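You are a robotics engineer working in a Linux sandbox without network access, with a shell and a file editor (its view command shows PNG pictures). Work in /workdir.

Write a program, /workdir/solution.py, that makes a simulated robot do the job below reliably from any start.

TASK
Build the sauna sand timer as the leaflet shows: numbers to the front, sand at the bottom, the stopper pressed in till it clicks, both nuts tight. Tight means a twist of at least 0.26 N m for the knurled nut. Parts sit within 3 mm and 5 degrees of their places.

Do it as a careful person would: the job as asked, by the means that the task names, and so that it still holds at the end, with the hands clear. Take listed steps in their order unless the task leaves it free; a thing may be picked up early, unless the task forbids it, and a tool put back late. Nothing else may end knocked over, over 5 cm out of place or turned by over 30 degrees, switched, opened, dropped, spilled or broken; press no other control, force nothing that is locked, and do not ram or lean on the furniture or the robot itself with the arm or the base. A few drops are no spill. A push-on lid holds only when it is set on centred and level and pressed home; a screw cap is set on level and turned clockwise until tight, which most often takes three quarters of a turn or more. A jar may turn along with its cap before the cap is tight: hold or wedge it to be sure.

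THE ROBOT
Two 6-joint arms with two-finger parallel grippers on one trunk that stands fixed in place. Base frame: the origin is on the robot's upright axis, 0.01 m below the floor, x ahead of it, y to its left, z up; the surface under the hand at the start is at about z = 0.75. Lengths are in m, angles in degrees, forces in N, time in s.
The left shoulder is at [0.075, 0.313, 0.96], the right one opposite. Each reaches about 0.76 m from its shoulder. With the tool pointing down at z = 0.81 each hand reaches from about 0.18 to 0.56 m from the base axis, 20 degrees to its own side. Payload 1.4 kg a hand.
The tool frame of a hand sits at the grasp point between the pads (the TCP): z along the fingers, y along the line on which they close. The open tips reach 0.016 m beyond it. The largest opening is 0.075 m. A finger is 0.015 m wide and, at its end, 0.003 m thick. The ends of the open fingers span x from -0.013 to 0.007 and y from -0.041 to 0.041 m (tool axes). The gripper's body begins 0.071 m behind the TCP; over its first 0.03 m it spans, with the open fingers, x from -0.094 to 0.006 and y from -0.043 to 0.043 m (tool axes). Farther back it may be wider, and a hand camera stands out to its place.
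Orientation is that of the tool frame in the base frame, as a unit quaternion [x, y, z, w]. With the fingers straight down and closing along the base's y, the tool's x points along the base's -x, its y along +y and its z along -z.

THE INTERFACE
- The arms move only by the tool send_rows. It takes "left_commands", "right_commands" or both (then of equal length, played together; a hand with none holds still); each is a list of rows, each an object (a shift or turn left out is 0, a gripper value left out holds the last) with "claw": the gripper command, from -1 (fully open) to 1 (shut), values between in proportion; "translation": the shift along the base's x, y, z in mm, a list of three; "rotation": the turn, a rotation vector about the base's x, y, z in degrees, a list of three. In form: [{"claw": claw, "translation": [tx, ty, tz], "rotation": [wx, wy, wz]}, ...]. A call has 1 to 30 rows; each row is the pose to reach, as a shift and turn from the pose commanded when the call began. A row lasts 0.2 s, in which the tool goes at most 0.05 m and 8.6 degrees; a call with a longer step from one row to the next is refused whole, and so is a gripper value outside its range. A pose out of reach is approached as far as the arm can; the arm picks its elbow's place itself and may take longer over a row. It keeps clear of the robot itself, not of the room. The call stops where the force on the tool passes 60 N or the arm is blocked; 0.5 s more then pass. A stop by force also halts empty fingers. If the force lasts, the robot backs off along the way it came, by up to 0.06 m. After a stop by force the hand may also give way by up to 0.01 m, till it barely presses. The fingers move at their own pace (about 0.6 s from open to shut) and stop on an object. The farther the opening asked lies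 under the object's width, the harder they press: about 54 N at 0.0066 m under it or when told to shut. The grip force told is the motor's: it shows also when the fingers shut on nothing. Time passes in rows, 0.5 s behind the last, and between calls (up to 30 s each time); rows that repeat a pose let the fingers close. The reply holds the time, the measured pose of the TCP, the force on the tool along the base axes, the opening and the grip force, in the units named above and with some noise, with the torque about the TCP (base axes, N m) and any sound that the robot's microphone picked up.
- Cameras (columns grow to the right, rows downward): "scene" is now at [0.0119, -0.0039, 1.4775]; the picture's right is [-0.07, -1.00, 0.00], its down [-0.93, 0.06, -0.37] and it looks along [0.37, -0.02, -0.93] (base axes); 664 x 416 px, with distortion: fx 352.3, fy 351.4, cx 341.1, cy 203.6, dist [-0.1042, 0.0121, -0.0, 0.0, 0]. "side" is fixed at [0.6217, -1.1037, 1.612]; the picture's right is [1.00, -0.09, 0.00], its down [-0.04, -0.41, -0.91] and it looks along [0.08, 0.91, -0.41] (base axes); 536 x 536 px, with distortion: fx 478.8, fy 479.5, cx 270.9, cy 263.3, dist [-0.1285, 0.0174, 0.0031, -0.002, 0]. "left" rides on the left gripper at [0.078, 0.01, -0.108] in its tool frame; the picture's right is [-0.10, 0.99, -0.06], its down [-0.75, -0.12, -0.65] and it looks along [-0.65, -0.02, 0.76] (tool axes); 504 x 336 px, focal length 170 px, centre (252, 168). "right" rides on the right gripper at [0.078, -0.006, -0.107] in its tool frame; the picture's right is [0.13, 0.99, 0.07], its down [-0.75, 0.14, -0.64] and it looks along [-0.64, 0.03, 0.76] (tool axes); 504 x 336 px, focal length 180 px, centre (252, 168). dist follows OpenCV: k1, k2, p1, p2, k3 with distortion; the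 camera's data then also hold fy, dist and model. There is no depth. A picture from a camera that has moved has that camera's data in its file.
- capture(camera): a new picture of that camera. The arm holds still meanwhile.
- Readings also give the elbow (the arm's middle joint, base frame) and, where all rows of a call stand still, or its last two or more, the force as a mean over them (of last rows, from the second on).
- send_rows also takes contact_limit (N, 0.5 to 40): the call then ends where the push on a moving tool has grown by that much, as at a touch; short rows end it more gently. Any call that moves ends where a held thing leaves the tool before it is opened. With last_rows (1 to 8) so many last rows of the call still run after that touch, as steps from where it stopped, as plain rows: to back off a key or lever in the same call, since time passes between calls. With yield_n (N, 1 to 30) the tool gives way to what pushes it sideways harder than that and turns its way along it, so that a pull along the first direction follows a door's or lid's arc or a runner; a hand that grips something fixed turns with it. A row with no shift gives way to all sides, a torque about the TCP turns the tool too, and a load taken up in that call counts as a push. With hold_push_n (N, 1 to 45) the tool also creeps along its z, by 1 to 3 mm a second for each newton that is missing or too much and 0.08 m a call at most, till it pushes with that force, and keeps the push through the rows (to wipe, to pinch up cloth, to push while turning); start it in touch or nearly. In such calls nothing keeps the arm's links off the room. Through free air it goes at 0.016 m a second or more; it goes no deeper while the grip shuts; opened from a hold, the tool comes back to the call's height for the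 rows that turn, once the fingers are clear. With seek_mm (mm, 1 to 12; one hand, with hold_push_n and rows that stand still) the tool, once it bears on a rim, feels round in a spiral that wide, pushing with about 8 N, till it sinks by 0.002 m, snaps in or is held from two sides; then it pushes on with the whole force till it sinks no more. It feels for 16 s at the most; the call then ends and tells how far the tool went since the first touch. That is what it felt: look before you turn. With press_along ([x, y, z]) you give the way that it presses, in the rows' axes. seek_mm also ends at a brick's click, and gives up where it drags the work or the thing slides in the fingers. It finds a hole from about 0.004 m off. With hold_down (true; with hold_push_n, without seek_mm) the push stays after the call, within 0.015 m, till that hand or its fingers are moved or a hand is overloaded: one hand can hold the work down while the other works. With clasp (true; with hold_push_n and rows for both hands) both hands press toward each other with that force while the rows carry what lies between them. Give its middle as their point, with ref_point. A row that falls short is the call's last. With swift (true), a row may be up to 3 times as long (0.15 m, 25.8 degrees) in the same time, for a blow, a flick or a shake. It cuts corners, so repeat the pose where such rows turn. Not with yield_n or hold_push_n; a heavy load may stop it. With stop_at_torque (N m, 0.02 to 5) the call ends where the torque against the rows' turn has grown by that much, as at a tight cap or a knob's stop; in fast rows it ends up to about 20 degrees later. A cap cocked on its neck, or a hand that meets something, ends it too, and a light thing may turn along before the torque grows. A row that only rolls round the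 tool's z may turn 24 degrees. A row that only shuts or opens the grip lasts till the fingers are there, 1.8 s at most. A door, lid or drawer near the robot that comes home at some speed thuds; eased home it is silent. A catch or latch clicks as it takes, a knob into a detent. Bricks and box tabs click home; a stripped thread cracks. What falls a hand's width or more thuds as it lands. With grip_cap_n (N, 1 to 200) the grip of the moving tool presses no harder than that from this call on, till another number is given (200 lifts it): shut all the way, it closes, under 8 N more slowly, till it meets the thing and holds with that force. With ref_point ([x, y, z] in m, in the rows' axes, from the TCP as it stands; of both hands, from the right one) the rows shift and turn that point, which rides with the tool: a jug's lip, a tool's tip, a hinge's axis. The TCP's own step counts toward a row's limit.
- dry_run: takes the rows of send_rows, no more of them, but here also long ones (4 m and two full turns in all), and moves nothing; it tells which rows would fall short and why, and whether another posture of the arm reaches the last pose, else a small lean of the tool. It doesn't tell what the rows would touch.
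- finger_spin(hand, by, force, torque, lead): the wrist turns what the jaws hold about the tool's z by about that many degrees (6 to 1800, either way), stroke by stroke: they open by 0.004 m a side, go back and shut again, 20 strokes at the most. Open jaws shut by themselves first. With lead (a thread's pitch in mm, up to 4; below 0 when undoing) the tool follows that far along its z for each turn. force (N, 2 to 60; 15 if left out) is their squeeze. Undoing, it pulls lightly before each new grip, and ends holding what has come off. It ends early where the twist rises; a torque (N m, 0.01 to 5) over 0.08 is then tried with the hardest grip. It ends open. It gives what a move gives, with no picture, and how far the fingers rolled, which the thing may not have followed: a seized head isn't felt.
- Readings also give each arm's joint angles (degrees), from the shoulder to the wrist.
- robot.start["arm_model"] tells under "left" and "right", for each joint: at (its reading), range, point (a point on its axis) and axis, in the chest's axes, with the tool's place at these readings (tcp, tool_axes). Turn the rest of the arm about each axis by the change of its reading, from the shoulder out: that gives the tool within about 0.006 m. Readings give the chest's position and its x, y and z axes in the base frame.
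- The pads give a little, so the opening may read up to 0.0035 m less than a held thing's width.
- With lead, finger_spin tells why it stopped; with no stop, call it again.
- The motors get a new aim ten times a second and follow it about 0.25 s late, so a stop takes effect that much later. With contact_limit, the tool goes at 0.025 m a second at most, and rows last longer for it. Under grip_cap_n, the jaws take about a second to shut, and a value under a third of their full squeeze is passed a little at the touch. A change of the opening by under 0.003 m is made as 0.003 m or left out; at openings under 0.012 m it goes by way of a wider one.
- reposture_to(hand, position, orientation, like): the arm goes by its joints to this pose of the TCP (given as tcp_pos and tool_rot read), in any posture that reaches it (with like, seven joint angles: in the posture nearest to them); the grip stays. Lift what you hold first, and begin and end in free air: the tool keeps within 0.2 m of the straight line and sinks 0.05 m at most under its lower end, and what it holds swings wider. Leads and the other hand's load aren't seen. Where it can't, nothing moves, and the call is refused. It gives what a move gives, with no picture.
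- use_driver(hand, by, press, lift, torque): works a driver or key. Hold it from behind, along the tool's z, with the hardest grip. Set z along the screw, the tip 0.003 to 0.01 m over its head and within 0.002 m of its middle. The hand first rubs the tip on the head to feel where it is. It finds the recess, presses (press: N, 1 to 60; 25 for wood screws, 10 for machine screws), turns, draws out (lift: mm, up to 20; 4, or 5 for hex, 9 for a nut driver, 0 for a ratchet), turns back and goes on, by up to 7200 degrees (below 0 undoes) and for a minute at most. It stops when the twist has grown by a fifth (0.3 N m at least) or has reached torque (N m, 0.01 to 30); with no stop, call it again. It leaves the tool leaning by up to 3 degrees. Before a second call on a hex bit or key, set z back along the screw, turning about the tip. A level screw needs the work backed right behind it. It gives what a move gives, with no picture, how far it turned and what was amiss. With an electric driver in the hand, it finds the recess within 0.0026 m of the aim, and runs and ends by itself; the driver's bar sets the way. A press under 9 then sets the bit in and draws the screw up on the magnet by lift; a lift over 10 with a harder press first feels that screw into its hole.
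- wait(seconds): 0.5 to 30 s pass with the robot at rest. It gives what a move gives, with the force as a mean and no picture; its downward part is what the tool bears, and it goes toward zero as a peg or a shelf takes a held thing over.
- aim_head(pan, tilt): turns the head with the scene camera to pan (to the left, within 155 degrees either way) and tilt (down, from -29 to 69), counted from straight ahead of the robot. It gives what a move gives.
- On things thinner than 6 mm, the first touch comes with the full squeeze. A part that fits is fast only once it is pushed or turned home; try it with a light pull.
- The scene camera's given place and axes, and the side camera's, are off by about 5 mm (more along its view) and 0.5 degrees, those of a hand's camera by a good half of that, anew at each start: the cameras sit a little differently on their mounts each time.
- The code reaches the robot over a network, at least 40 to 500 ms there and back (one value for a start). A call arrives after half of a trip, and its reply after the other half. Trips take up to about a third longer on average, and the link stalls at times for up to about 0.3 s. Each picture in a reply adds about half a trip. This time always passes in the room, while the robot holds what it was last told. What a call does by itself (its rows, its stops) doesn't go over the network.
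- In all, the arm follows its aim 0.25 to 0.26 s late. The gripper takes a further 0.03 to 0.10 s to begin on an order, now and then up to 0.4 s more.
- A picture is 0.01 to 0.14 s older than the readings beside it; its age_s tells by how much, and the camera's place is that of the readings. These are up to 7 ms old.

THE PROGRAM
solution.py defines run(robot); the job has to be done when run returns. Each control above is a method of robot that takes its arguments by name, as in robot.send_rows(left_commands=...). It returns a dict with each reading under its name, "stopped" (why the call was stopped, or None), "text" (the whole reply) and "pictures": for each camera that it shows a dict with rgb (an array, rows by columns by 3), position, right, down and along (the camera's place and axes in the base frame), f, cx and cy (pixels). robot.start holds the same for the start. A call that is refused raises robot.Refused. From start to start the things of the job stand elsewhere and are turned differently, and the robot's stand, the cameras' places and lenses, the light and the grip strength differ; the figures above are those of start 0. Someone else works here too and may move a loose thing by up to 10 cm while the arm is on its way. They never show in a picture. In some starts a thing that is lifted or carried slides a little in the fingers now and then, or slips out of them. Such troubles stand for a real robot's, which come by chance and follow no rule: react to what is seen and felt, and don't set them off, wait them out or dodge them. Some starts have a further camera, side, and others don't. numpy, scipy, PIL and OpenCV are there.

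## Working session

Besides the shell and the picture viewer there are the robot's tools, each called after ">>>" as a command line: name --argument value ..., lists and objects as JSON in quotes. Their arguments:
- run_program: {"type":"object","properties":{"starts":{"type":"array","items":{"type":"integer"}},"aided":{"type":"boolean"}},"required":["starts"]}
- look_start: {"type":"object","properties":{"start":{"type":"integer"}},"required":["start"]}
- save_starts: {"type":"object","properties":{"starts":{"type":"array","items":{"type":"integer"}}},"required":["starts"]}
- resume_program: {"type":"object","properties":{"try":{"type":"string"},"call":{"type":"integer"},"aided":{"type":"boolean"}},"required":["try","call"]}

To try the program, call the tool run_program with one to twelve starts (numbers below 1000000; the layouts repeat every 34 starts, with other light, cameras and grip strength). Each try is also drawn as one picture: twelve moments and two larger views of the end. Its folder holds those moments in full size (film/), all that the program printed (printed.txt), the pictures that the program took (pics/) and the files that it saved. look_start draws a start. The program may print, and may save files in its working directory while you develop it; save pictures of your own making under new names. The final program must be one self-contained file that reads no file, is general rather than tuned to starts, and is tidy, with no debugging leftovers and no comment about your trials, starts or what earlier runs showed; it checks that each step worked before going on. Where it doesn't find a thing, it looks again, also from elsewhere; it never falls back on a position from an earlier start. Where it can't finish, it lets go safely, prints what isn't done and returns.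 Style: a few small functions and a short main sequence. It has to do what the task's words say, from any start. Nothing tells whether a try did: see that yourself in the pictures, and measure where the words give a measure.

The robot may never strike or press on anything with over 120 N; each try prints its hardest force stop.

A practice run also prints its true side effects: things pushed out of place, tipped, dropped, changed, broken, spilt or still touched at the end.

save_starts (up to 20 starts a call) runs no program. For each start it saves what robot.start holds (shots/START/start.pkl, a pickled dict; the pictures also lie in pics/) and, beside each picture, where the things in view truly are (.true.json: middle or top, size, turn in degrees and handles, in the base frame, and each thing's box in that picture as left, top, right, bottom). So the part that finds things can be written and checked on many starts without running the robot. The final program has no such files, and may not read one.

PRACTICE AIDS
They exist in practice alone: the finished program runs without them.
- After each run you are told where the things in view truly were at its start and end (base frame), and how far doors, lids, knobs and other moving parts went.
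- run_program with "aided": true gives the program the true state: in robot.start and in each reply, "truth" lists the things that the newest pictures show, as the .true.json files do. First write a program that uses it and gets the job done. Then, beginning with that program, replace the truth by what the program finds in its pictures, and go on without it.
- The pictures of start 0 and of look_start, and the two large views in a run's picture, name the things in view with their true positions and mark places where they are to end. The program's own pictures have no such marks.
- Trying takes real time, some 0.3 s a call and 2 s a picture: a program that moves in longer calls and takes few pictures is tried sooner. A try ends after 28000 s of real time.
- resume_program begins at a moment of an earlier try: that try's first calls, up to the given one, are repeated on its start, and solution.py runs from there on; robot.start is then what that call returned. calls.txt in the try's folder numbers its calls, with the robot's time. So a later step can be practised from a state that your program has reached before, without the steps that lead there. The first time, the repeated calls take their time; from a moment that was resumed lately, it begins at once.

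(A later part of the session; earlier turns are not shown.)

```bash
cd /workdir; cat src/85_finish.py src/87_scale.py src/90_run.py src/30_kit.py
```

```text
# ---------------------------------------------------------------- pressing and screwing

NUT_TURNS = 7
TIGHT = 0.26
# By how much a nut's twist has to pass that. Each time that the pads slip on it, less will do.
MARGINS = (0.12, 0.06, 0.03, 0.0)


def make_finger(rig, hand):
    """Shuts a hand where there is nothing for it to catch hold of."""
    rig.park(*HANDS)
    rig.shut(hand, 20)


def check_seat(rig, hand, name):
    """Sees how deep a part sits in its place."""
    pictures = rig.look(hand)
    follow_shift(rig.model, pictures, name, doubt(0.5, 2, 0.5, 0))
    if is_gone(rig.model, pictures, name):
        rig.model.hang(name, "board")
        raise Trouble(f"the {name} has left its place")


def check_washer(rig, name):
    """Sees that a washer is still on its rod. A jolt to the light base can throw it off."""
    pictures = rig.look(come_close(rig, name, np.array((1, 0, -1))))
    if not confirm(rig, pictures, name, doubt(0.7, 0.5, 0.5, 0)):
        rig.model.hang(name, "board")
        raise Trouble(f"the {name} has left its rod")


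def press(rig, name):
    """Presses straight down on a part, harder and harder, till it clicks."""
    model = rig.model

    def top():
        return carry(model.where(name), 2 * KIT[name].middle * model.size)

    hand, T = steepest_pose(model, top())
    make_finger(rig, hand)
    rig.travel(hand, lifted(T, 0.02))
    check_seat(rig, hand, name)
    rig.settle(hand, FINGERTIP, pose(top() + 0.003 * UP, T[:3, :3]), 1.5 * MM)
    joints, leaning = joint_angles(hand, rig.aim[hand])[0], rig.leaning(hand, model.joints[hand], FINGERTIP)
    for force in range(4, 57, 4):
        rig.drive(hand, [joints + leaning * f for f in (force - 3, force - 2, force - 1, force, force)])
        drift = (model.where(hand) @ FINGERTIP)[:3, 3] - top()
        say(' press', force, rig.force(hand), drift / MM)
        if rig.heard_click or np.linalg.norm(drift[:2]) > 0.008:
            break
    rig.drive(hand, [joints + leaning * f for f in range(force + 2, -1, -3)])
    rig.slide(hand, lifted(T, 0.025), 0.005)
    model.loosen(name, doubt(0.3, 1.5, 0.5, 0))
    model.loosen("base", NUDGED)
    if not rig.heard_click:
        raise Trouble(f"the {name} did not click")


def run_down(rig, hand, name, stroke, limit):
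    """Turns the gripped nut through one stroke. Gives the twist at its end, or None if the nut got stiff."""
    model = rig.model
    foot = pose(model.where(name)[:3, 3])
    offset = pose((inverse(foot @ stroke[0]) @ model.where(hand))[:3, 3] * (1, 0, 1))
    poses = [foot @ T @ offset for T in (stroke[0], between(stroke[0], stroke[1], 0.35), *stroke[1:])]
    for half in (poses[:len(poses) // 2 + 1], poses[len(poses) // 2:]):
        try:
            rig.guide(hand, half, STEADYING, stop_at_torque=limit)
        except Trouble:
            return None
        say(' turned', rig.twist(hand, name), rig.force(hand), (model.where(hand) - half[-1])[:3, 3] / MM)
        if rig.twist(hand, name) > limit:
            return None
    return rig.twist(hand, name)


def wind_up(rig, hand, name, friction):
    """Turns the gripped nut on in small steps till it is well tight. Gives the twist that it bore."""
    model, twists, borne = rig.model, [0.0], 0.0
    start, foot = model.where(hand), model.where(name)[:3, 3]
    for count in range(1, 10):
        rig.guide(hand, [swung(start, foot, count * 5 * DEG)], STEADYING)
        twists.append(rig.twist(hand, name) - friction)
        say(' wind', twists[-1], rig.force(hand), (inverse(model.where(hand)) @ model.where(name))[:3, 3] / MM)
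        borne = max(borne, np.mean(twists[-2:]))
        rolled_off = abs(model.where(name, hand)[0, 3] - carry(inverse(start), foot)[0]) > 0.005
        if borne > TIGHT + MARGINS[0] or rolled_off or count >= 4 and borne < 0.07:
            break
    return borne


def tighten(rig, name):
    """Runs a nut down its rod stroke by stroke, and turns it tight."""
    model, (hand, stroke) = rig.model, longest_stroke(rig.model, name)
    frictions, stiff, windings, per_turn = [0.05], False, [], 360 / STROKE_STEP / (len(stroke) - 1)
    say('stroke', hand, len(stroke) * 8, np.arcsin(-stroke[0][2, 2]) / DEG)

    def foot(height=0.0):
        return pose(model.where(name)[:3, 3] + height * UP)

    rig.park(OTHER[hand])
    rig.open(hand, NUT_OPENING)
    rig.travel(hand, foot(0.025) @ stroke[0])
    for count in range(int(2 * NUT_TURNS * per_turn)):
        if count % 3 == 0 or stiff:
            check_seat(rig, hand, name)
            say(' nut', model.values[name][:3, 3] / MM / model.size)
        rig.settle(hand, PINCH, foot() @ stroke[0] @ PINCH, np.array([1.3, 1.3, 2]) * MM)
        rig.shut(hand, 200 if stiff else 40)
        if stiff:
            margin = np.take(MARGINS, sum(borne > TIGHT / 2 for borne in windings), mode="clip")
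            windings.append(wind_up(rig, hand, name, np.median(frictions)))
            tight, stiff = windings[-1] > TIGHT + margin, windings[-1] > TIGHT / 2
            say('wound', count, tight, windings[-1], np.median(frictions), model.values[name][2, 3] / MM / model.size)
        else:
            twist = run_down(rig, hand, name, stroke, 0.18 + 0.03 * min(len(windings), 4))
            tight, stiff = False, twist is None or count > (NUT_TURNS + 1.5) * per_turn
            frictions += [] if stiff else [twist]
        rig.open(hand, NUT_OPENING)
        if tight:
            return rig.rise(hand, 0.035)
        reached = np.argmin([np.linalg.norm(turn_between(T, model.where(hand))) for T in stroke])
        rig.follow(hand, [foot(0.007) @ T for T in stroke[reached::-1]])
        model.loosen(name, doubt(0, 0.7, 0, 0))
        model.loosen("base", NUDGED)
    raise Trouble(f"{name} did not get tight")


# ---------------------------------------------------------------- keeping the scale upright

def lean_of_scale(rig, hand):
    """Looks how far the scale's middle lies behind its place. Its slot is wide enough for it to lean either way."""
    model, pictures, trials = rig.model, rig.look(hand, unsure=["scale"]), []
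    place = inverse(model.where("base")) @ place_of(model, "scale")
    for lean in np.linspace(-6, 6, 7) * DEG:
        trial = model.copy()
        trial.put("scale", place @ turn(0, lean), doubt(0.4, 0.3, 1.5, 0.5) * (1, 1, 1, 1, 0.1, 1), "base")
        trial.fit(pictures, ["scale"])
        trials.append((edge_lengths(trial, pictures, "scale")[0], trial))
    say('leans', *[f'{t.values["scale"][1, 2] / DEG:.1f}:{s:.0f}' for s, t in trials])
    model.adopt(max(trials, key=score_of)[1])
    say('lean', carry(inverse(place) @ model.values["scale"], KIT["scale"].middle)[1] / MM, sighting(model, pictures, "scale"))
    if not is_seen(model, pictures, "scale"):
        raise Trouble("the scale can't be seen in its slot")
    return carry(inverse(place) @ model.values["scale"], KIT["scale"].middle)[1]


def prod_scale(rig, way):
    """Pushes the scale from behind (1) or from the front (-1), bit by bit, till it stands."""
    model, (hand, touch) = rig.model, prodding_pose(rig.model, way)

    def goal(distance):
        return place_of(model, "scale") @ pose((0, way * distance, 0)) @ touch

    make_finger(rig, hand)
    rig.travel(hand, goal(STAND_OFF))
    rig.look(hand, unsure=["scale"])
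    for distance in np.array([15, 9, 6, *np.arange(4, -4.1, -1)]) * MM:
        rig.nudge(hand, 0.8 * (goal(distance) - model.where(hand))[:3, 3])
        say(' prod', distance / MM, (inverse(place_of(model, "scale")) @ model.where(hand) - touch)[:3, 3] / MM, rig.force(hand))
        if distance < 5 * MM and way * lean_of_scale(rig, hand) < 0.9 * MM:
            break
    rig.slide(hand, pose((goal(STAND_OFF) - goal(0))[:3, 3]) @ rig.command(hand), 0.004)


def rock_back(rig):
    """Tips the built timer back a little, since no finger gets in front of the scale any more."""
    model, base = rig.model, rig.model.where("base")
    hand, T = steepest_pose(model, carry(base, np.array((0, -45, 118)) * MM * model.size))
    room, along = Room(model, hand, ignore=HANDS), base[:3, :3] @ unit(np.array([0, 1, 0.38]))
    touch = min((pose(base[:3, 1] * reach * MM) @ T for reach in range(25)), key=lambda at: abs(room.gap(at, 0)))
    make_finger(rig, hand)
    rig.travel(hand, lifted(T, 0.012))
    rig.look(hand)
    rig.settle(hand, FINGERTIP, T @ FINGERTIP, 2 * MM)
    start = rig.command(hand)
    for _ in range(10):
        left = 0.009 - (model.where(hand) - touch)[:3, 3] @ along
        say(' rock', left / MM, rig.force(hand))
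        if left < 0.7 * MM:
            break
        rig.slide(hand, pose(along * np.clip(0.6 * left, 1.5 * MM, 0.01)) @ rig.command(hand), 2 * MM)
    rig.slide(hand, start, 2 * MM)
    model.loosen("base", NUDGED)


def straighten(rig, name):
    """Looks at the scale from the side, and stands it up if it leans."""
    model = rig.model
    for upright in np.linspace(1.7, 2.4, 8) * MM:
        lean = lean_of_scale(rig, come_close(rig, name, model.where("base")[:3, 0]))
        if abs(lean) < upright:
            return
        if lean < 0 and model.parents["crossbar"] == "base":
            rock_back(rig)
        else:
            prod_scale(rig, np.sign(lean))
    raise Trouble(f"the {name} keeps leaning")


def check_scale(rig, name):
    """Sees that the numbers face the front. A lean doesn't hold up the work, since it is seen to again at the end."""
    read_scale(rig)
    if np.diag(rig.model.values[name]).min() < 0:
        rig.model.hang(name, "board")
        raise Trouble(f"the {name} is the wrong way round")
    with contextlib.suppress(Trouble):
        straighten(rig, name)


# ---------------------------------------------------------------- the job

# The parts in the leaflet's order, and what is done to each once it is in its place.
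STEPS = [("scale", check_scale), ("glass", None), ("spindle 1", None), ("spindle 2", None),
         ("crossbar", None), ("stopper", press), ("washer 1", None), ("washer 2", None), ("nut 1", None),
         ("washer 2", check_washer), ("nut 1", tighten), ("washer 2", check_washer), ("nut 2", tighten),
         ("scale", straighten)]
TRIES = 8


def back_off(rig):
    """Brings both hands up out of the work, opens those that hold no part, and notes a part that was lost."""
    model = rig.model
    for hand in set(HANDS) - rig.parked:
        load = rig.load(hand)
        model.mishaps[hand].append(model.where(hand))
        with contextlib.suppress(Trouble):
            if not load and model.opening[hand] > EMPTY:
                rig.open(hand, model.opening[hand] + min(PLAYS))
            rig.rise(hand, 0.04)
        if load and model.opening[hand] < EMPTY:
            model.put(load[0], pose(on_mat(model, load[0])), resting_doubt(load[0]), "board")


def fit(rig, name, finish):
    """Mounts a part and finishes it off, and tries again after a mishap."""
    rig.after_mishap = False
    for _ in range(TRIES):
        try:
            mount(rig, name)
            return finish and finish(rig, name)
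        except Trouble as trouble:
            print(f"{name.capitalize()}: {trouble}.")
            back_off(rig)
            rig.after_mishap = True
    raise Trouble(f"too much went wrong with the {name}")


def leave(rig):
    """Puts back what is still held, and takes the hands away."""
    back_off(rig)
    for hand in HANDS:
        with contextlib.suppress(Trouble):
            if rig.load(hand):
                set_down(rig, rig.load(hand)[0])
        with contextlib.suppress(Trouble):
            rig.park(hand)


def run(robot):
    rig, todo = Rig(robot), list(STEPS)
    try:
        survey(rig)
        while todo:
            fit(rig, *todo[0])
            todo.pop(0)
        rig.park(*HANDS)
        print("The sand timer is built.")
    except Trouble as trouble:
        print(f"Stopped: {trouble}. Not done:", ", ".join(dict(todo)))
        leave(rig)
# ---------------------------------------------------------------- the kit and the hands
# Sizes in mm for a kit of size 1. Each thing's frame sits in the middle of its foot;
# on the board and the base, x runs to the robot's right and y away from it.

RODS = ((-56, -3), (56, -3))
SEAT, SLOT = (0, -3), (0, 20.2)
BASE_TOP, ROD_TOP, PEG_TOP = 20, 146.4, 30
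JIG, GLASS_HOLDER, SCALE_HOLDER = (0, 33.5), (-190, 90.5), (-300, 90.5)
SPINDLE_PEGS, WASHER_PEGS, RAILS = ((-290, -50), (-190, -50)), ((240, 0), (310, 0)), ((210, 97), (280, 97))


def mirrored(half):
    """A whole profile from its lower half."""
    return half + [(r, 2 * half[-1][1] - z) for r, z in half[-2::-1]]


def board_shape():
    board = Shape(3).outline(oblong(711.4, 311.4, 0))
    for side in (1, -1):
        board.box(12, 46, 0, 8.7, (side * 81.7, JIG[1]))
        for row in (1, -1):
            board.box(40, 12, 0, 8.7, (side * 55, JIG[1] + row * 37.7))
    for spindle_peg, washer_peg, rail in zip(SPINDLE_PEGS, WASHER_PEGS, RAILS):
        board.turned([(3.6, 0), (3.6, PEG_TOP)], spindle_peg, 16).turned([(7, 0), (7, 8)], washer_peg, 16)
        board.box(10, 60, 0, 8, rail)
    return board.box(50, 50, 0, 15.9, GLASS_HOLDER).box(70, 30, 0, 15.8, SCALE_HOLDER)


def base_shape():
    base = Shape(1.5).box(150, 62, 0, BASE_TOP)
    for rod in RODS:
        base.turned([(3.95, BASE_TOP), (3.95, ROD_TOP - 2.6), (3.1, ROD_TOP)], rod, 24)
    return base.outline(circle(13.55, BASE_TOP, SEAT)).outline(oblong(50.9, 6, BASE_TOP, SLOT))


def ticks_shape():
    """The middle lines of the ticks that are printed on the scale's front."""
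    starts = [(x, -2.5, z) for x in (-22, 14) for z in (24.3, 39.3, 54.3)]
    return Shape(1).edges(starts, np.add(starts, (8, 0, 0)), [(0, -1, 0)] * 2)


def crossbar_shape():
    crossbar = Shape(1.5).box(150, 44, 0, 14).outline(circle(13.9, 14)).outline(circle(19.2, 14))
    crossbar.solids.clear()
    for side in (1, -1):
        crossbar.outline(circle(4.6, 14, (side * 56, 0)))
        for length, width, at in ((62, 44, (side * 44, 0)), (28, 8, (0, side * 18))):
            crossbar.solid(np.vstack([oblong(length, width, z, at) for z in (0, 14)]))
    return crossbar


def finger_shape(side):
    finger, mirror = Shape(), np.array([1, side, 1])
    for line in ([(7.3, 0, 14), (7.3, 1.7, 12.6), (7.1, 6.3, -12.2), (7.9, 12.5, -29.2), (7.8, 20.6, -48.2)],
                 [(10.3, 20, -54.2), (12.6, 18.8, -60.2)],
                 [(-4.6, 0, 15.8), (-18.6, 0, -0.2), (-31.6, 0, -21.2), (-39.9, 0, -34.2)]):
        finger.edges(line[:-1] * mirror, line[1:] * mirror, [(1, 0, 0), (1, 0, 0)])
    # The tip, the shank and the heel, each by its corners' x, thickness and z.
    for piece in ([(7.3, 2.7, 15.6), (-4.6, 2.7, 15.8), (-18.6, 0, 0), (7.3, 6.5, -13), (-27, 6.5, -13)],
                  [(7.3, 6, -11), (-25, 6, -11), (8, 21, -50), (11, 20, -71), (-75, 24, -71)],
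                  [(-45, 14, -38), (-98, 22, -62), (-98, 22, -74), (-45, 24, -74)]):
        finger.solid(np.vstack([piece * mirror, piece * np.array([1, 0, 1])]))
    return finger


def palm_shape():
    palm = Shape(4).box(102, 96, -101, -71, (-44, 0))
    return palm.hull(np.vstack([circle(34, z, (-44, 0), 8) for z in (-100, -200)]))


def camera_shape():
    return Shape(3).box(32, 46, -135, -100, (88, 0)).box(100, 30, -145, -115, (40, 0))


def leaflet_shape():
    """The room in which the leaflet may stand behind the board."""
    return Shape(8).hull([(x, y, z) for x in (-300, 300) for y, z in ((195, 0), (265, 255), (300, 255), (300, 0))])


SPINDLE = Shape(1.5).turned(mirrored([(10.5, 0), (10.5, 11.8), (8.15, 16.2), (10.44, 21), (8.66, 27.3),
                                      (10.41, 40), (10.5, 50)])).outline(circle(4.4, 100))
WASHER = Shape(1.2).turned([(12, 0), (12, 4.3)]).outline(circle(4.4, 4.3))
NUT = Shape(1.2).turned([(13, 0), (13, 13), (11.4, 15.4), (5.5, 18)])
KIT = {
    "mat": Shape(3).outline(oblong(711.4, 311.4, 0)),
    "board": board_shape(),
    "base": base_shape(),
    "scale": Shape(1.5).box(50, 5, 0, 106),
    "ticks": ticks_shape(),
    "glass": Shape(1.5).turned([(12.3, 1.5), (12.3, 36.3)])
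                       .turned(mirrored([(13, 0), (13, 40.2), (6.7, 52), (2.9, 58)]), opaque=False),
    "spindle 1": SPINDLE, "spindle 2": SPINDLE,
    "crossbar": crossbar_shape(),
    "stopper": Shape(1.5).turned([(12.6, 0), (13.3, 7), (17, 7), (17, 19.8), (13.8, 23)]),
    "washer 1": WASHER, "washer 2": WASHER,
    "nut 1": NUT, "nut 2": NUT,
}
BELONGS_TO = {"mat": "board", "ticks": "scale"}
PINCH, FINGERTIP = pose((0, 0, 0.008)), pose((0.007, 0, 0.014))
FINGER = {side: finger_shape(side) for side in (1, -1)}
FINGERS = {f"{hand} finger {side}": (hand, side) for hand in HANDS for side in (1, -1)}
FINGER_CLOUD = np.vstack([finger.cloud for finger in FINGER.values()])
PALM, CAMERA, LEAFLET = palm_shape(), camera_shape(), leaflet_shape()
CHEST = Shape(8).box(40, 800, 860, 960, (140, 0))
SHAPES = {**KIT, **{name: FINGER[side] for name, (_, side) in FINGERS.items()}, "left": PALM, "right": PALM}
```

```bash
cd /workdir; cat src/50_model.py
```

```text
# ---------------------------------------------------------------- the model of the scene

JOINT_ZERO_DOUBT = np.array([0.4, 0.3, 0.4, 1.6, 1.6, 2.5]) * DEG
JOINT_PLAY = np.array([0.15, 0.1, 0.12, 0.18, 0.18, 0.18]) * DEG
BACKLASH = np.array([0.15, 0, 0, 0, 0.05, 0.05]) * DEG
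# A hand also strays from its readings by some millimetres, which change slowly with the arm's posture.
STRAY = np.full(3, 1.5 * MM)
PLAY_MEMORY, STRAY_MEMORY = 1.5 * DEG, 50 * DEG
EDGE_NOISE = 0.6
# A printed line tells its place far better than an edge, and nothing else shows well how the scale is turned.
TICK_WEIGHT = 20

Outline = namedtuple("Outline", "picture name points uv normals outward")


def doubt(across, up, tilt, yaw):
    """The standard deviations of a pose, from mm and degrees."""
    return np.array([across * MM, across * MM, up * MM, tilt * DEG, tilt * DEG, yaw * DEG])


def adjoint(T):
    """Takes a small shift and turn in a frame's own axes to the same motion in the outer frame."""
    A = np.zeros((6, 6))
    A[:3, :3] = A[3:, 3:] = T[:3, :3]
    A[:3, 3:] = np.cross(T[:3, 3], T[:3, :3].T).T
    return A


def blocked(eye, points, planes):
    """Which of the lines of sight from the eye to the points pass through a convex solid."""
    start = planes[:, :3] @ eye + planes[:, 3] + 0.5 * MM
    change = (points - eye) @ planes[:, :3].T
    crossing = -start / np.where(np.abs(change) < 1e-12, 1e-12, change)
    enter = np.where(change < 0, crossing, 0).max(1)
    leave = np.where(change < 0, 1, crossing).min(1)
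    return np.maximum(enter, 0) < np.minimum(leave, 1)


def crowded(outline):
    """Which points lie on inner edges that run too close beside others to be told from them."""
    offsets, normals = outline.uv - outline.uv[:, None], outline.normals
    across, along = (np.einsum("ijk,ik->ij", offsets, way) for way in (normals, normals[:, ::-1] * [1, -1]))
    across = np.where(outline.outward[:, None], across * outline.outward[:, None], np.abs(across))
    return ((np.abs(normals @ normals.T) > 0.85) & (np.abs(along) < 1.5) & (across > 0.3) & (across < 3)).any(1)


def without(outline, dropped):
    return Outline(*outline[:2], *(part[~dropped] for part in outline[2:]))


class Model:
    """Where all things are, and how far the readings are off, with their joint covariance.

    Every thing has a pose in the frame of its parent: the board, the base, or a hand.
    """

    def __init__(self):
        self.slots, self.values, self.parents = {}, {}, {}
        self.spread = np.zeros((0, 0))
        self.joints, self.backlash, self.opening, self.mat_tint = {}, {}, {}, {}
        self.parts, self.mishaps = dict(PARTS), {hand: [] for hand in HANDS}
        self.put("size", np.array([0.96]), [0.04])
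        self.put("scene", np.eye(4), doubt(5, 5, 0.5, 0.5) * [1, 1, 1.5, 1, 1, 1])
        for hand in HANDS:
            self.put(hand + " root", pose(arm_root(hand)) @ turn(1, -0.9 * DEG), doubt(6, 3, 0.5, 0.2))
            self.put(hand + " zeros", np.zeros(6), JOINT_ZERO_DOUBT)
            self.put(hand, np.eye(4), doubt(1, 1, 0.3, 0.3), hand + " wrist")
            self.put(hand + " play", np.zeros(6), JOINT_PLAY)
            self.put(hand + " stray", np.zeros(3), STRAY)

    @property
    def size(self):
        return self.values["size"][0]

    def put(self, name, value, doubts, parent=None):
        """Sets an estimate afresh."""
        if name not in self.slots:
            self.slots[name] = slice(len(self.spread), len(self.spread) + len(doubts))
            self.spread = np.pad(self.spread, (0, len(doubts)))
        slot, change = self.slots[name], np.eye(len(self.spread))
        change[slot] = 0
        if name in KIT and parent:
            # How far a part lies from its parent's middle, or from the lens that saw it, goes with the kit's size.
            offset = (value - self.values.get(parent + " lens", np.eye(4)))[:3, 3]
            change[slot, self.slots["size"]][:3, 0] = offset @ value[:3, :3] / self.size
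        self.spread = change @ self.spread @ change.T
        self.values[name], self.parents[name] = value, parent
        self.loosen(name, doubts)

    def loosen(self, name, doubts):
        slot = self.slots[name]
        self.spread[slot, slot] += np.diag(np.square(doubts))

    def unsettle(self, name, doubts):
        """Allows for a part having shifted along its parent's axes; if it is held, about the fingers' ends."""
        T = self.values[name]
        change = adjoint(inverse(T) @ (PINCH if self.parents[name] in HANDS else pose(T[:3, 3]))) * doubts
        self.spread[self.slots[name], self.slots[name]] += change @ change.T

    def turn_round(self, name, axis):
        """Swaps a thing's two ends or faces, by half a turn about an axis through its middle."""
        middle = KIT[name].middle * self.size
        half, change = pose(middle) @ turn(axis, np.pi) @ pose(-middle), np.eye(len(self.spread))
        change[self.slots[name], self.slots[name]] = adjoint(half)
        self.values[name], self.spread = self.values[name] @ half, change @ self.spread @ change.T

    def fade(self, name, kept, doubts):
        """Keeps only some shares of an estimate, and lets its doubts grow back."""
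        slot = self.slots[name]
        self.values[name] = self.values[name] * kept
        self.spread[slot] *= np.reshape(kept, (-1, 1))
        self.spread[:, slot] *= kept
        self.loosen(name, doubts * np.sqrt(1 - kept ** 2))

    def read(self, hand, told, opening):
        """Takes in a hand's readings. The farther its joints went, the less is known of their play."""
        joints = joint_angles(hand, told)[0]
        moved = joints - self.joints.get(hand, joints)
        self.backlash[hand] = (self.backlash.get(hand, 0) - moved).clip(-BACKLASH, BACKLASH)
        self.fade(hand + " play", np.exp(-np.abs(moved) / PLAY_MEMORY), JOINT_PLAY)
        self.fade(hand + " stray", np.exp(-moved @ moved / STRAY_MEMORY ** 2), STRAY)
        self.joints[hand], self.opening[hand] = joints, opening

    def joint_errors(self, hand):
        return self.values[hand + " zeros"] + self.values[hand + " play"] + self.backlash[hand]

    def root_error(self, hand):
        return pose(self.values[hand + " stray"]) @ self.values[hand + " root"] @ pose(-arm_root(hand))

    def joints_for(self, hand, T):
        """The joint readings at which the hand truly has this pose, and the arm's length left over."""
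        joints, spare = joint_angles(hand, inverse(self.root_error(hand)) @ T @ inverse(self.values[hand]))
        return joints - self.joint_errors(hand), spare

    def hand_at(self, hand, joints):
        """The hand's true pose at these joint readings."""
        T = arm_frames(hand, joints + self.joint_errors(hand))[0]
        return self.root_error(hand) @ T @ self.values[hand]

    def frame(self, name):
        """A thing's pose in the robot's frame, and how each estimate would move it."""
        motion = np.zeros((6, len(self.spread)))
        if name is None:
            return np.eye(4), motion
        if name.endswith(" wrist"):
            hand = name.split()[0]
            root, motion = self.root_error(hand), self.frame(hand + " root")[1]
            T, points, axes = arm_frames(hand, self.joints[hand] + self.joint_errors(hand))
            screws = adjoint(root) @ np.vstack([np.cross(points, axes).T, axes.T])
            motion[:, self.slots[hand + " zeros"]] = motion[:, self.slots[hand + " play"]] = screws
            motion[:3, self.slots[hand + " stray"]] = np.eye(3)
            return root @ T, motion
        if name in BELONGS_TO:
            return self.frame(BELONGS_TO[name])
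        if name in FINGERS:
            hand, side = FINGERS[name]
            T, motion = self.frame(hand)
            return T @ pose((0, side * self.opening[hand] / 2, 0)), motion
        T, motion = self.frame(self.parents[name])
        T = T @ self.values[name]
        motion[:, self.slots[name]] = adjoint(T)
        return T, motion

    def where(self, name, seen_from=None):
        return inverse(self.frame(seen_from)[0]) @ self.frame(name)[0]

    def hang(self, name, parent):
        """Lets a thing ride with another parent from where it is now."""
        (T, motion), (frame, frame_motion) = self.frame(name), self.frame(parent)
        change = np.eye(len(self.spread))
        change[self.slots[name]] = adjoint(inverse(T)) @ (motion - frame_motion)
        self.spread = change @ self.spread @ change.T
        self.values[name], self.parents[name] = inverse(frame) @ T, parent

    def camera_frame(self, picture):
        if picture.over_board is not None:
            T, motion = self.frame("board")
            return T @ picture.over_board, motion
        if picture.camera in HANDS:
            return self.frame(picture.camera + " lens")
        T = picture.told_pose @ self.values["scene"]
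        motion = np.zeros((6, len(self.spread)))
        motion[:, self.slots["scene"]] = adjoint(T)
        return T, motion

    def scale_of(self, name):
        return self.size if name in KIT else 1.0

    def things(self):
        return [name for name in SHAPES if name in self.values or name in FINGERS]

    def hidden(self, eye, points, ignore=()):
        """Which points cannot be seen from the eye."""
        hidden = np.zeros(len(points), bool)
        for name in set(self.things()) - set(ignore):
            T, scale = inverse(self.where(name)), self.scale_of(name)
            local_eye, local = carry(T, eye) / scale, carry(T, points) / scale
            near = np.flatnonzero(blocked(local_eye, local, SHAPES[name].bounds))
            for _, planes in SHAPES[name].solids if len(near) else ():
                hidden[near] |= blocked(local_eye, local[near], planes)
        return hidden

    def outline(self, picture, name, T, most=400):
        """The edges that a thing shows when it stands at T in the camera's frame."""
        shape, scale = SHAPES[name], self.scale_of(name)
        points = shape.points * scale
        facing = np.einsum("nij,nj->ni", shape.faces, inverse(T)[:3, 3] - points) > 0
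        rim = facing[:, 0] != facing[:, 1]
        index = np.flatnonzero(rim | shape.sharp & facing[:, 0])
        seen = carry(T, points[index])
        uv = picture.project(seen)
        runs = (picture.project(carry(T, points[index] + shape.runs[index] * scale / 100)) - uv) * 100
        lengths = np.linalg.norm(runs, axis=1) * (picture.shows(uv) & (seen[:, 2] > 0.02))
        spacing = max(2.0, lengths.sum() / most)
        chosen = np.diff(np.cumsum(lengths) // spacing, prepend=0) > 0
        index, uv, normals = index[chosen], uv[chosen], unit(runs[chosen])[:, ::-1] * [1, -1]
        past = picture.project(carry(T, points[index] + shape.faces[index].sum(1) * 0.1 * MM)) - uv
        outward = np.sign((past * normals).sum(1)) * rim[index]
        return Outline(picture, name, shape.points[index], uv, normals, outward)

    def outlines(self, pictures, names):
        """The visible edges of these things as they are thought to stand."""
        poses, visible = [self.where(name) for name in names], []
        for picture in pictures:
            camera = self.camera_frame(picture)[0]
            found = [self.outline(picture, name, inverse(camera) @ T) for name, T in zip(names, poses)]
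            points = [carry(T, o.points * self.scale_of(o.name)) for o, T in zip(found, poses)]
            hidden = self.hidden(camera[:3, 3], np.vstack(points))
            hidden = np.split(hidden, np.cumsum([len(p) for p in points])[:-1])
            visible += [without(o, h) for o, h in zip(found, hidden) if (~h).sum() > 5]
        return visible

    def ticks(self, pictures, least=5):
        """The scale's ticks in those pictures that show them, at more than so many points."""
        return [o for o in self.outlines(pictures, ["ticks"])
                if len(o.uv) > least and np.percentile(o.picture.line_across(o.uv, o.normals)[1], 30) > 0.4]

    def pixels(self, outline, directions):
        """Where an outline's points show now, and how each estimate moves them along the directions."""
        picture = outline.picture
        (camera, camera_motion), (T, motion) = self.camera_frame(picture), self.frame(outline.name)
        points = carry(T, outline.points * self.scale_of(outline.name))
        seen = carry(inverse(camera), points)
        uv = picture.project(seen)
        slopes = np.column_stack([((picture.project(seen + axis * 1e-6) - uv) * directions).sum(1) * 1e6
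                                  for axis in camera[:3, :3]])
        rows = np.hstack([slopes, np.cross(points, slopes)]) @ (motion - camera_motion)
        if outline.name in KIT:
            rows[:, self.slots["size"]] = (slopes @ T[:3, :3] * outline.points).sum(1, keepdims=True)
        return uv, rows

    def shift(self, values, step):
        """Sets the estimates to these values, changed by the step."""
        self.values = {name: value + step[self.slots[name]] if value.ndim == 1
                       else value @ from_step(step[self.slots[name]]) for name, value in values.items()}

    def evidence(self, outline, edges, blur):
        """The normal equations that pull an outline onto the picture's edges near it."""
        offsets, strengths = edges
        uv, rows = self.pixels(outline, outline.normals)
        misses = offsets - ((uv - outline.uv) * outline.normals).sum(1, keepdims=True)
        pulls = strengths * np.exp(-0.5 * (misses / blur) ** 2)
        miss = (pulls * misses).sum(1) / (pulls.sum(1) + 1e-9)
        weights = pulls.sum(1) / (pulls.sum(1) + 0.15) / max(blur / 2, EDGE_NOISE) ** 2
        # Blur and light shift and swell a whole outline a little, which says nothing of its place.
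        loose = np.column_stack([outline.normals * 0.15, outline.outward * 0.3])
        both = np.column_stack([rows, miss])
        cross = (loose.T * weights) @ both
        sums = (both.T * weights) @ both - cross.T @ np.linalg.solve(
            np.eye(3) + (loose.T * weights) @ loose, cross)
        sums *= TICK_WEIGHT if outline.name == "ticks" else 1
        return sums[:-1, :-1], sums[:-1, -1]

    def fit(self, pictures, names, blurs=(2.0, 1.4, 1.0, 0.8, 0.7), step=None):
        """Brings the estimates in line with the edges that these things show in the pictures."""
        before, count = dict(self.values), len(self.spread)
        step = np.zeros(count) if step is None else step
        self.shift(before, step)
        outlines = [without(o, crowded(o)) for o in self.outlines(pictures, names)]
        if not outlines:
            return
        edges = [o.picture.edges_across(o.uv, o.normals, 2.5 * blurs[0] + 1) for o in outlines]
        for o in self.ticks(pictures, least=17) if "scale" in names else ():
            # The ticks' spacing is left loose, as an outline's swelling is.
            outlines.append(o._replace(outward=(o.points[:, 2] - o.points[:, 2].mean()) / (3 * MM)))
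            edges.append(o.picture.line_across(o.uv, o.normals))
        for blur in np.repeat(blurs, 2):
            parts = [self.evidence(o, e, blur) for o, e in zip(outlines, edges)]
            stiffness, pull = sum(p[0] for p in parts), sum(p[1] for p in parts)
            spread = np.linalg.solve(np.eye(count) + self.spread @ stiffness, self.spread)
            step = spread @ (pull + stiffness @ step)
            self.shift(before, step)
        self.spread = (spread + spread.T) / 2

    def search(self, pictures, names, judge=Picture.match, blurs=(2.5, 1.5, 1.0, 0.7)):
        """Tries many likely changes of the estimates, and gives the one that suits the pictures best."""
        outlines = self.outlines(pictures, names)
        if not outlines:
            return np.zeros(len(self.spread))
        every = sum(len(o.uv) for o in outlines) // 250 + 1
        uv, normals, slopes, sources = (np.concatenate(parts)[::every] for parts in zip(*(
            (o.uv, o.normals, np.stack([self.pixels(o, way[None])[1] for way in np.eye(2)], 1),
             np.full(len(o.uv), pictures.index(o.picture))) for o in outlines)))
        sizes, ways = np.linalg.eigh(self.spread)
        root = ways * np.sqrt(sizes.clip(0))
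        shifts, gains, mixes = np.linalg.svd(slopes.reshape(-1, len(root)) @ root, full_matrices=False)
        best, dice = np.zeros((1, 6)), np.random.default_rng(0)
        for scatter, blur, count in zip((1, 0.4, 0.15, 0.06), blurs, (2000, 600, 400, 300)):
            tries = best[dice.integers(len(best), size=count)] + dice.normal(size=(count, 6)) * scatter
            tries = np.vstack([best, tries])
            moved = uv + (tries @ (shifts * gains)[:, :6].T).reshape(len(tries), -1, 2)
            scores = sum(judge(pictures[i], moved[:, sources == i], normals[sources == i], blur).sum(1)
                         for i in set(sources)) / len(uv)
            best = tries[np.argsort(0.002 * (tries ** 2).sum(1) - scores)[:15]]
        return root @ mixes[:6].T @ best[0]

    def copy(self):
        return copy.deepcopy(self)

    def adopt(self, other):
        vars(self).update(vars(other))
```

```bash
cd /workdir; cat src/55_find.py
```

```text
# ---------------------------------------------------------------- finding things in pictures

# Red over green, blue over green and brightness, as logarithms and against the mat: mean and spread.
COLOURS = {
    "scale": ((0.28, -0.3, 0.1), (0.16, 0.33, 0.6)),
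    "glass": ((0.62, -0.3, -0.2), (0.18, 0.3, 0.5)),
    "spindle": ((0.35, -0.5, 0.1), (0.12, 0.3, 0.5)),
    "crossbar": ((0.45, -0.27, -0.3), (0.15, 0.2, 0.5)),
    "stopper": ((0.13, 0.02, -0.95), (0.1, 0.12, 0.45)),
    "washer": ((0.11, 0.0, 0.5), (0.07, 0.1, 0.45)),
    "nut": ((0.3, -0.85, 0.0), (0.12, 0.3, 0.5)),
}
# How well the outline of a part matches at the least where it really is.
CLEAR = {"scale": 0.4, "glass": 0.22, "spindle": 0.4, "crossbar": 0.45, "stopper": 0.5, "washer": 0.45,
         "nut": 0.45, "base": 0.45}


def kind(name):
    return name.split()[0]


def grid(half_x, half_y, step):
    x, y = (np.arange(-(half // step), half // step + 1) * step for half in (half_x, half_y))
    return np.stack(np.meshgrid(x, y, [0.0]), -1).reshape(-1, 3)


def shown(model, picture, name, points):
    """The pixels of those points, given in a thing's frame, that the picture shows."""
    camera, points = model.camera_frame(picture)[0], carry(model.where(name), points)
    seen = carry(inverse(camera), points)
    uv = picture.project(seen)
    return uv[picture.shows(uv) & (seen[:, 2] > 0) & ~model.hidden(camera[:3, 3], points)]


def edge_lengths(model, pictures, name):
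    """How much of a thing's outline the pictures bear out, and how much of it should show."""
    found = expected = 0
    for o in model.outlines(pictures, [name]):
        shares = 1 / np.exp(-0.5 * ((o.uv[:, None] - o.uv) ** 2).sum(2) / 1.5 ** 2).sum(1)
        found, expected = found + shares @ o.picture.match(o.uv, o.normals), expected + shares.sum()
    return found, expected


def sighting(model, pictures, name):
    """How well a thing's edges show where it is thought to be; NaN if it is out of sight."""
    found, expected = edge_lengths(model, pictures, name)
    return found / expected if expected > 4 else np.nan


def is_seen(model, pictures, name):
    return sighting(model, pictures, name) > CLEAR[kind(name)]


def is_gone(model, pictures, name):
    return sighting(model, pictures, name) < min(0.6 * CLEAR[kind(name)], 0.24)


def find_mat(model, picture):
    """A camera's first fit, which may start far off: by the mat's colour, then by its edges."""
    rough, step = model.copy(), 0
    for blurs in ((14, 8, 4, 2), (6, 4, 2, 1.5), (4, 3, 2, 1.5)):
        step = step + rough.search([picture], ["mat"], Picture.mat_edge, blurs)
        rough.shift(model.values, step)
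        rough.spread = rough.spread / 5
    names = [name for name in KIT if name in model.values]
    model.fit([picture], names, step=step + rough.search([picture], names))


def fitted(model, picture, names):
    """A copy of the model fitted to those things that are still there, and how well the board and base then show."""
    step, rough, trial = model.search([picture], names), model.copy(), model.copy()
    rough.shift(model.values, step)
    there = [o.name for o in rough.outlines([picture], names) if picture.match(o.uv, o.normals, 1.0).mean() > 0.15]
    if there:
        trial.fit([picture], there, step=step)
    found, expected = np.sum([edge_lengths(trial, [picture], name) for name in ("board", "base")], 0)
    return (found + 30) / (expected + 40), trial


def align(model, picture, unsure=()):
    """Fits the model to all that the picture shows. If that goes badly, the hand may have strayed unusually far."""
    names = [name for name in KIT if name in model.values and name not in unsure]
    names += [name for name, (hand, _) in FINGERS.items() if hand == picture.camera]
    trials, loose = [fitted(model, picture, names)], model.copy()
    while picture.camera in HANDS and len(trials) < 3 and trials[-1][0] < 0.6:
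        loose.loosen(picture.camera + " stray", 3 * len(trials) * STRAY)
        loose.loosen(picture.camera + " play", JOINT_PLAY)
        score, trial = fitted(loose, picture, names)
        trials.append((score - 0.06, trial))
        say('STRAYED', trials[0][0], score, trial.values[picture.camera + " stray"] / MM)
    model.adopt(max(trials, key=score_of)[1])
    mat = shown(model, picture, "board", grid(0.32, 0.135, 0.015))
    if len(mat) > 50:
        model.mat_tint[picture.camera] = np.median(sample(picture.tint, mat), 0)


def refit(model, pictures, name, doubts):
    """A copy of the model with a thing that may have shifted by so much fitted anew."""
    trial = model.copy()
    trial.unsettle(name, doubts)
    trial.fit(pictures, [name], step=trial.search(pictures, [name]))
    return trial


def likeness(model, picture, name, level):
    """Per pixel, from 0 to 1, how like the part's colour it is, where nothing else above a level accounts for that."""
    mean, spread = np.array(COLOURS[kind(name)], np.float32)
    like = np.exp(-0.5 * (((picture.tint - model.mat_tint[picture.camera] - mean) / spread) ** 2).sum(2))
    unexplained, board = np.ones_like(like), inverse(model.camera_frame(picture)[0]) @ model.where("board")
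    for other in set(KIT) & set(model.values) - {name, "board"}:
        T = model.where(other, "board")
        for corners in (carry(T, corners * model.size) for corners, _ in KIT[other].solids):
            seen = carry(board, corners)
            if seen[:, 2].min() > 0.03 and corners[:, 2].max() > level + 2 * MM:
                cv2.fillConvexPoly(unexplained, cv2.convexHull(picture.project(seen).round().astype(np.int32)), 0.3)
    return like * unexplained


def resting_doubt(name):
    """How far a part that rests on the board may be from a first guess."""
    ups_and_tilts = {"scale": (1, 2), "glass": (1, 0.5), "crossbar": (2, 3), "washer": (0.5, 0.5)}
    return doubt(3, *ups_and_tilts.get(kind(name), (0.1, 0.1)), 5)


def on_its_side(name):
    return pose((0, -KIT[name].middle[2], KIT[name].points[:, 1].max())) @ turn(0, -np.pi / 2)


def resting_poses(name):
    """The ways in which a part can rest on the mat: upright, and lying."""
    yaws = [turn(2, yaw * DEG) for yaw in range(-88, 272, 8)]
    count = {"washer": 0, "crossbar": 0, "spindle": 23, "scale": 23}.get(kind(name))
    return yaws[:23] if name in ("scale", "crossbar") else [np.eye(4)], [T @ on_its_side(name) for T in yaws[:count]]


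def suitability(model, picture, like, name, T, shifts=np.zeros((1, 3)), blur=0.7):
    """How well a part's colour, and its outline, suit the picture at a pose on the board with each of these shifts."""
    board = inverse(model.camera_frame(picture)[0]) @ model.where("board")
    T, moves, filling = board @ T, (shifts @ board[:3, :3].T)[:, None], KIT[name].filling
    filling = filling[np.random.default_rng(0).permutation(len(filling))[:20]]
    uv = picture.project(carry(T, filling * model.size) + moves)
    colours, edges = (sample(like, uv) * picture.shows(uv)).mean(1), np.zeros(len(shifts))
    kept = np.flatnonzero(colours > 0.2)
    outline = model.outline(picture, name, T, most=60) if len(kept) else None
    if outline and len(outline.uv) > 8:
        uv = picture.project(carry(T, outline.points * model.size) + moves[kept])
        edges[kept] = (picture.match(uv, outline.normals, blur) * picture.shows(uv)).mean(1)
    return colours / 2, edges


def candidates(model, picture, like, name, rests, near, within):
    """The poses on the board near a point that suit the part's colour and outline, the best first."""
    board = inverse(model.camera_frame(picture)[0]) @ model.where("board")
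    tiles, shifts, found = grid(within + 0.016, within + 0.016, 0.032), grid(0.0165, 0.0165, 0.002), []
    for tile in tiles[np.linalg.norm(tiles, axis=1) < within + 0.022] + near:
        for rest in rests:
            uv = picture.project(carry(board, tile + shifts[::3] + carry(rest, KIT[name].filling.mean(0))))
            if (sample(like, uv) * picture.shows(uv) > 0.3).sum() > 3:
                scores = sum(suitability(model, picture, like, name, pose(tile) @ rest, shifts))
                found.append((scores.max(), pose(tile + shifts[scores.argmax()]) @ rest))
    return [T for _, T in sorted(found, key=score_of, reverse=True)]


def is_free(model, name):
    """Whether the part stands clear of all the other things."""
    points = carry(model.where(name), KIT[name].cloud * model.size)
    return all(np.mean(KIT[other].gaps(carry(inverse(model.where(other)), points) / model.size) < 0) < 0.25
               for other in set(KIT) & set(model.values) - {name})


def locate(model, pictures, name, near, within):
    """Looks for a part within some distance of a point of the board, and says if it was found.

    Several views can also tell that it has fallen over, or that something props it up.
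    """
    views, anyhow = [(picture, likeness(model, picture, name, near[2])) for picture in pictures], len(pictures) > 1
    resting, propped, trials = [], [], []

    def suits(T):
        return np.mean([suitability(model, *view, name, T, blur=1.5) for view in views], (0, 2))

    def best_of(poses, count):
        return sorted(poses, key=lambda T: -suits(T).sum())[:count]

    for (picture, like), rests in itertools.product(views, resting_poses(name)[:1 + anyhow]):
        eye = (inverse(model.where("board")) @ model.camera_frame(picture)[0])[:3, 3]
        for T in candidates(model, picture, like, name, rests, near, within)[:6]:
            ray = eye - carry(T, KIT[name].middle)
            resting.append(T)
            propped += best_of([pose(ray / ray[2] * height * MM) @ T for height in range(0, 21 * anyhow, 4)], 1)
    propped = best_of(propped, 6) + [model.values[name]] if anyhow else []
    for poses, doubts, liking in ((best_of(resting, 6), resting_doubt(name), 0.06), (propped, doubt(3, 3, 6, 6), 0)):
        for T in poses:
            trial = model.copy()
            trial.put(name, T, np.zeros(6), "board")
            trial.unsettle(name, doubts)
            trial.fit(pictures, [name], (1.4, 1.0, 0.7), trial.search(pictures, [name]) if anyhow else None)
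            say('  trial' if anyhow else None, name, liking, sighting(trial, pictures, name), suits(trial.values[name]), is_free(trial, name), carry(trial.values[name], KIT[name].middle) / MM, trial.values[name][:3, 2])
            if is_seen(trial, pictures, name) and is_free(trial, name):
                trials.append((sighting(trial, pictures, name) + suits(trial.values[name])[0] + liking, trial))
    if trials:
        model.adopt(max(trials, key=score_of)[1])
    return bool(trials)
```

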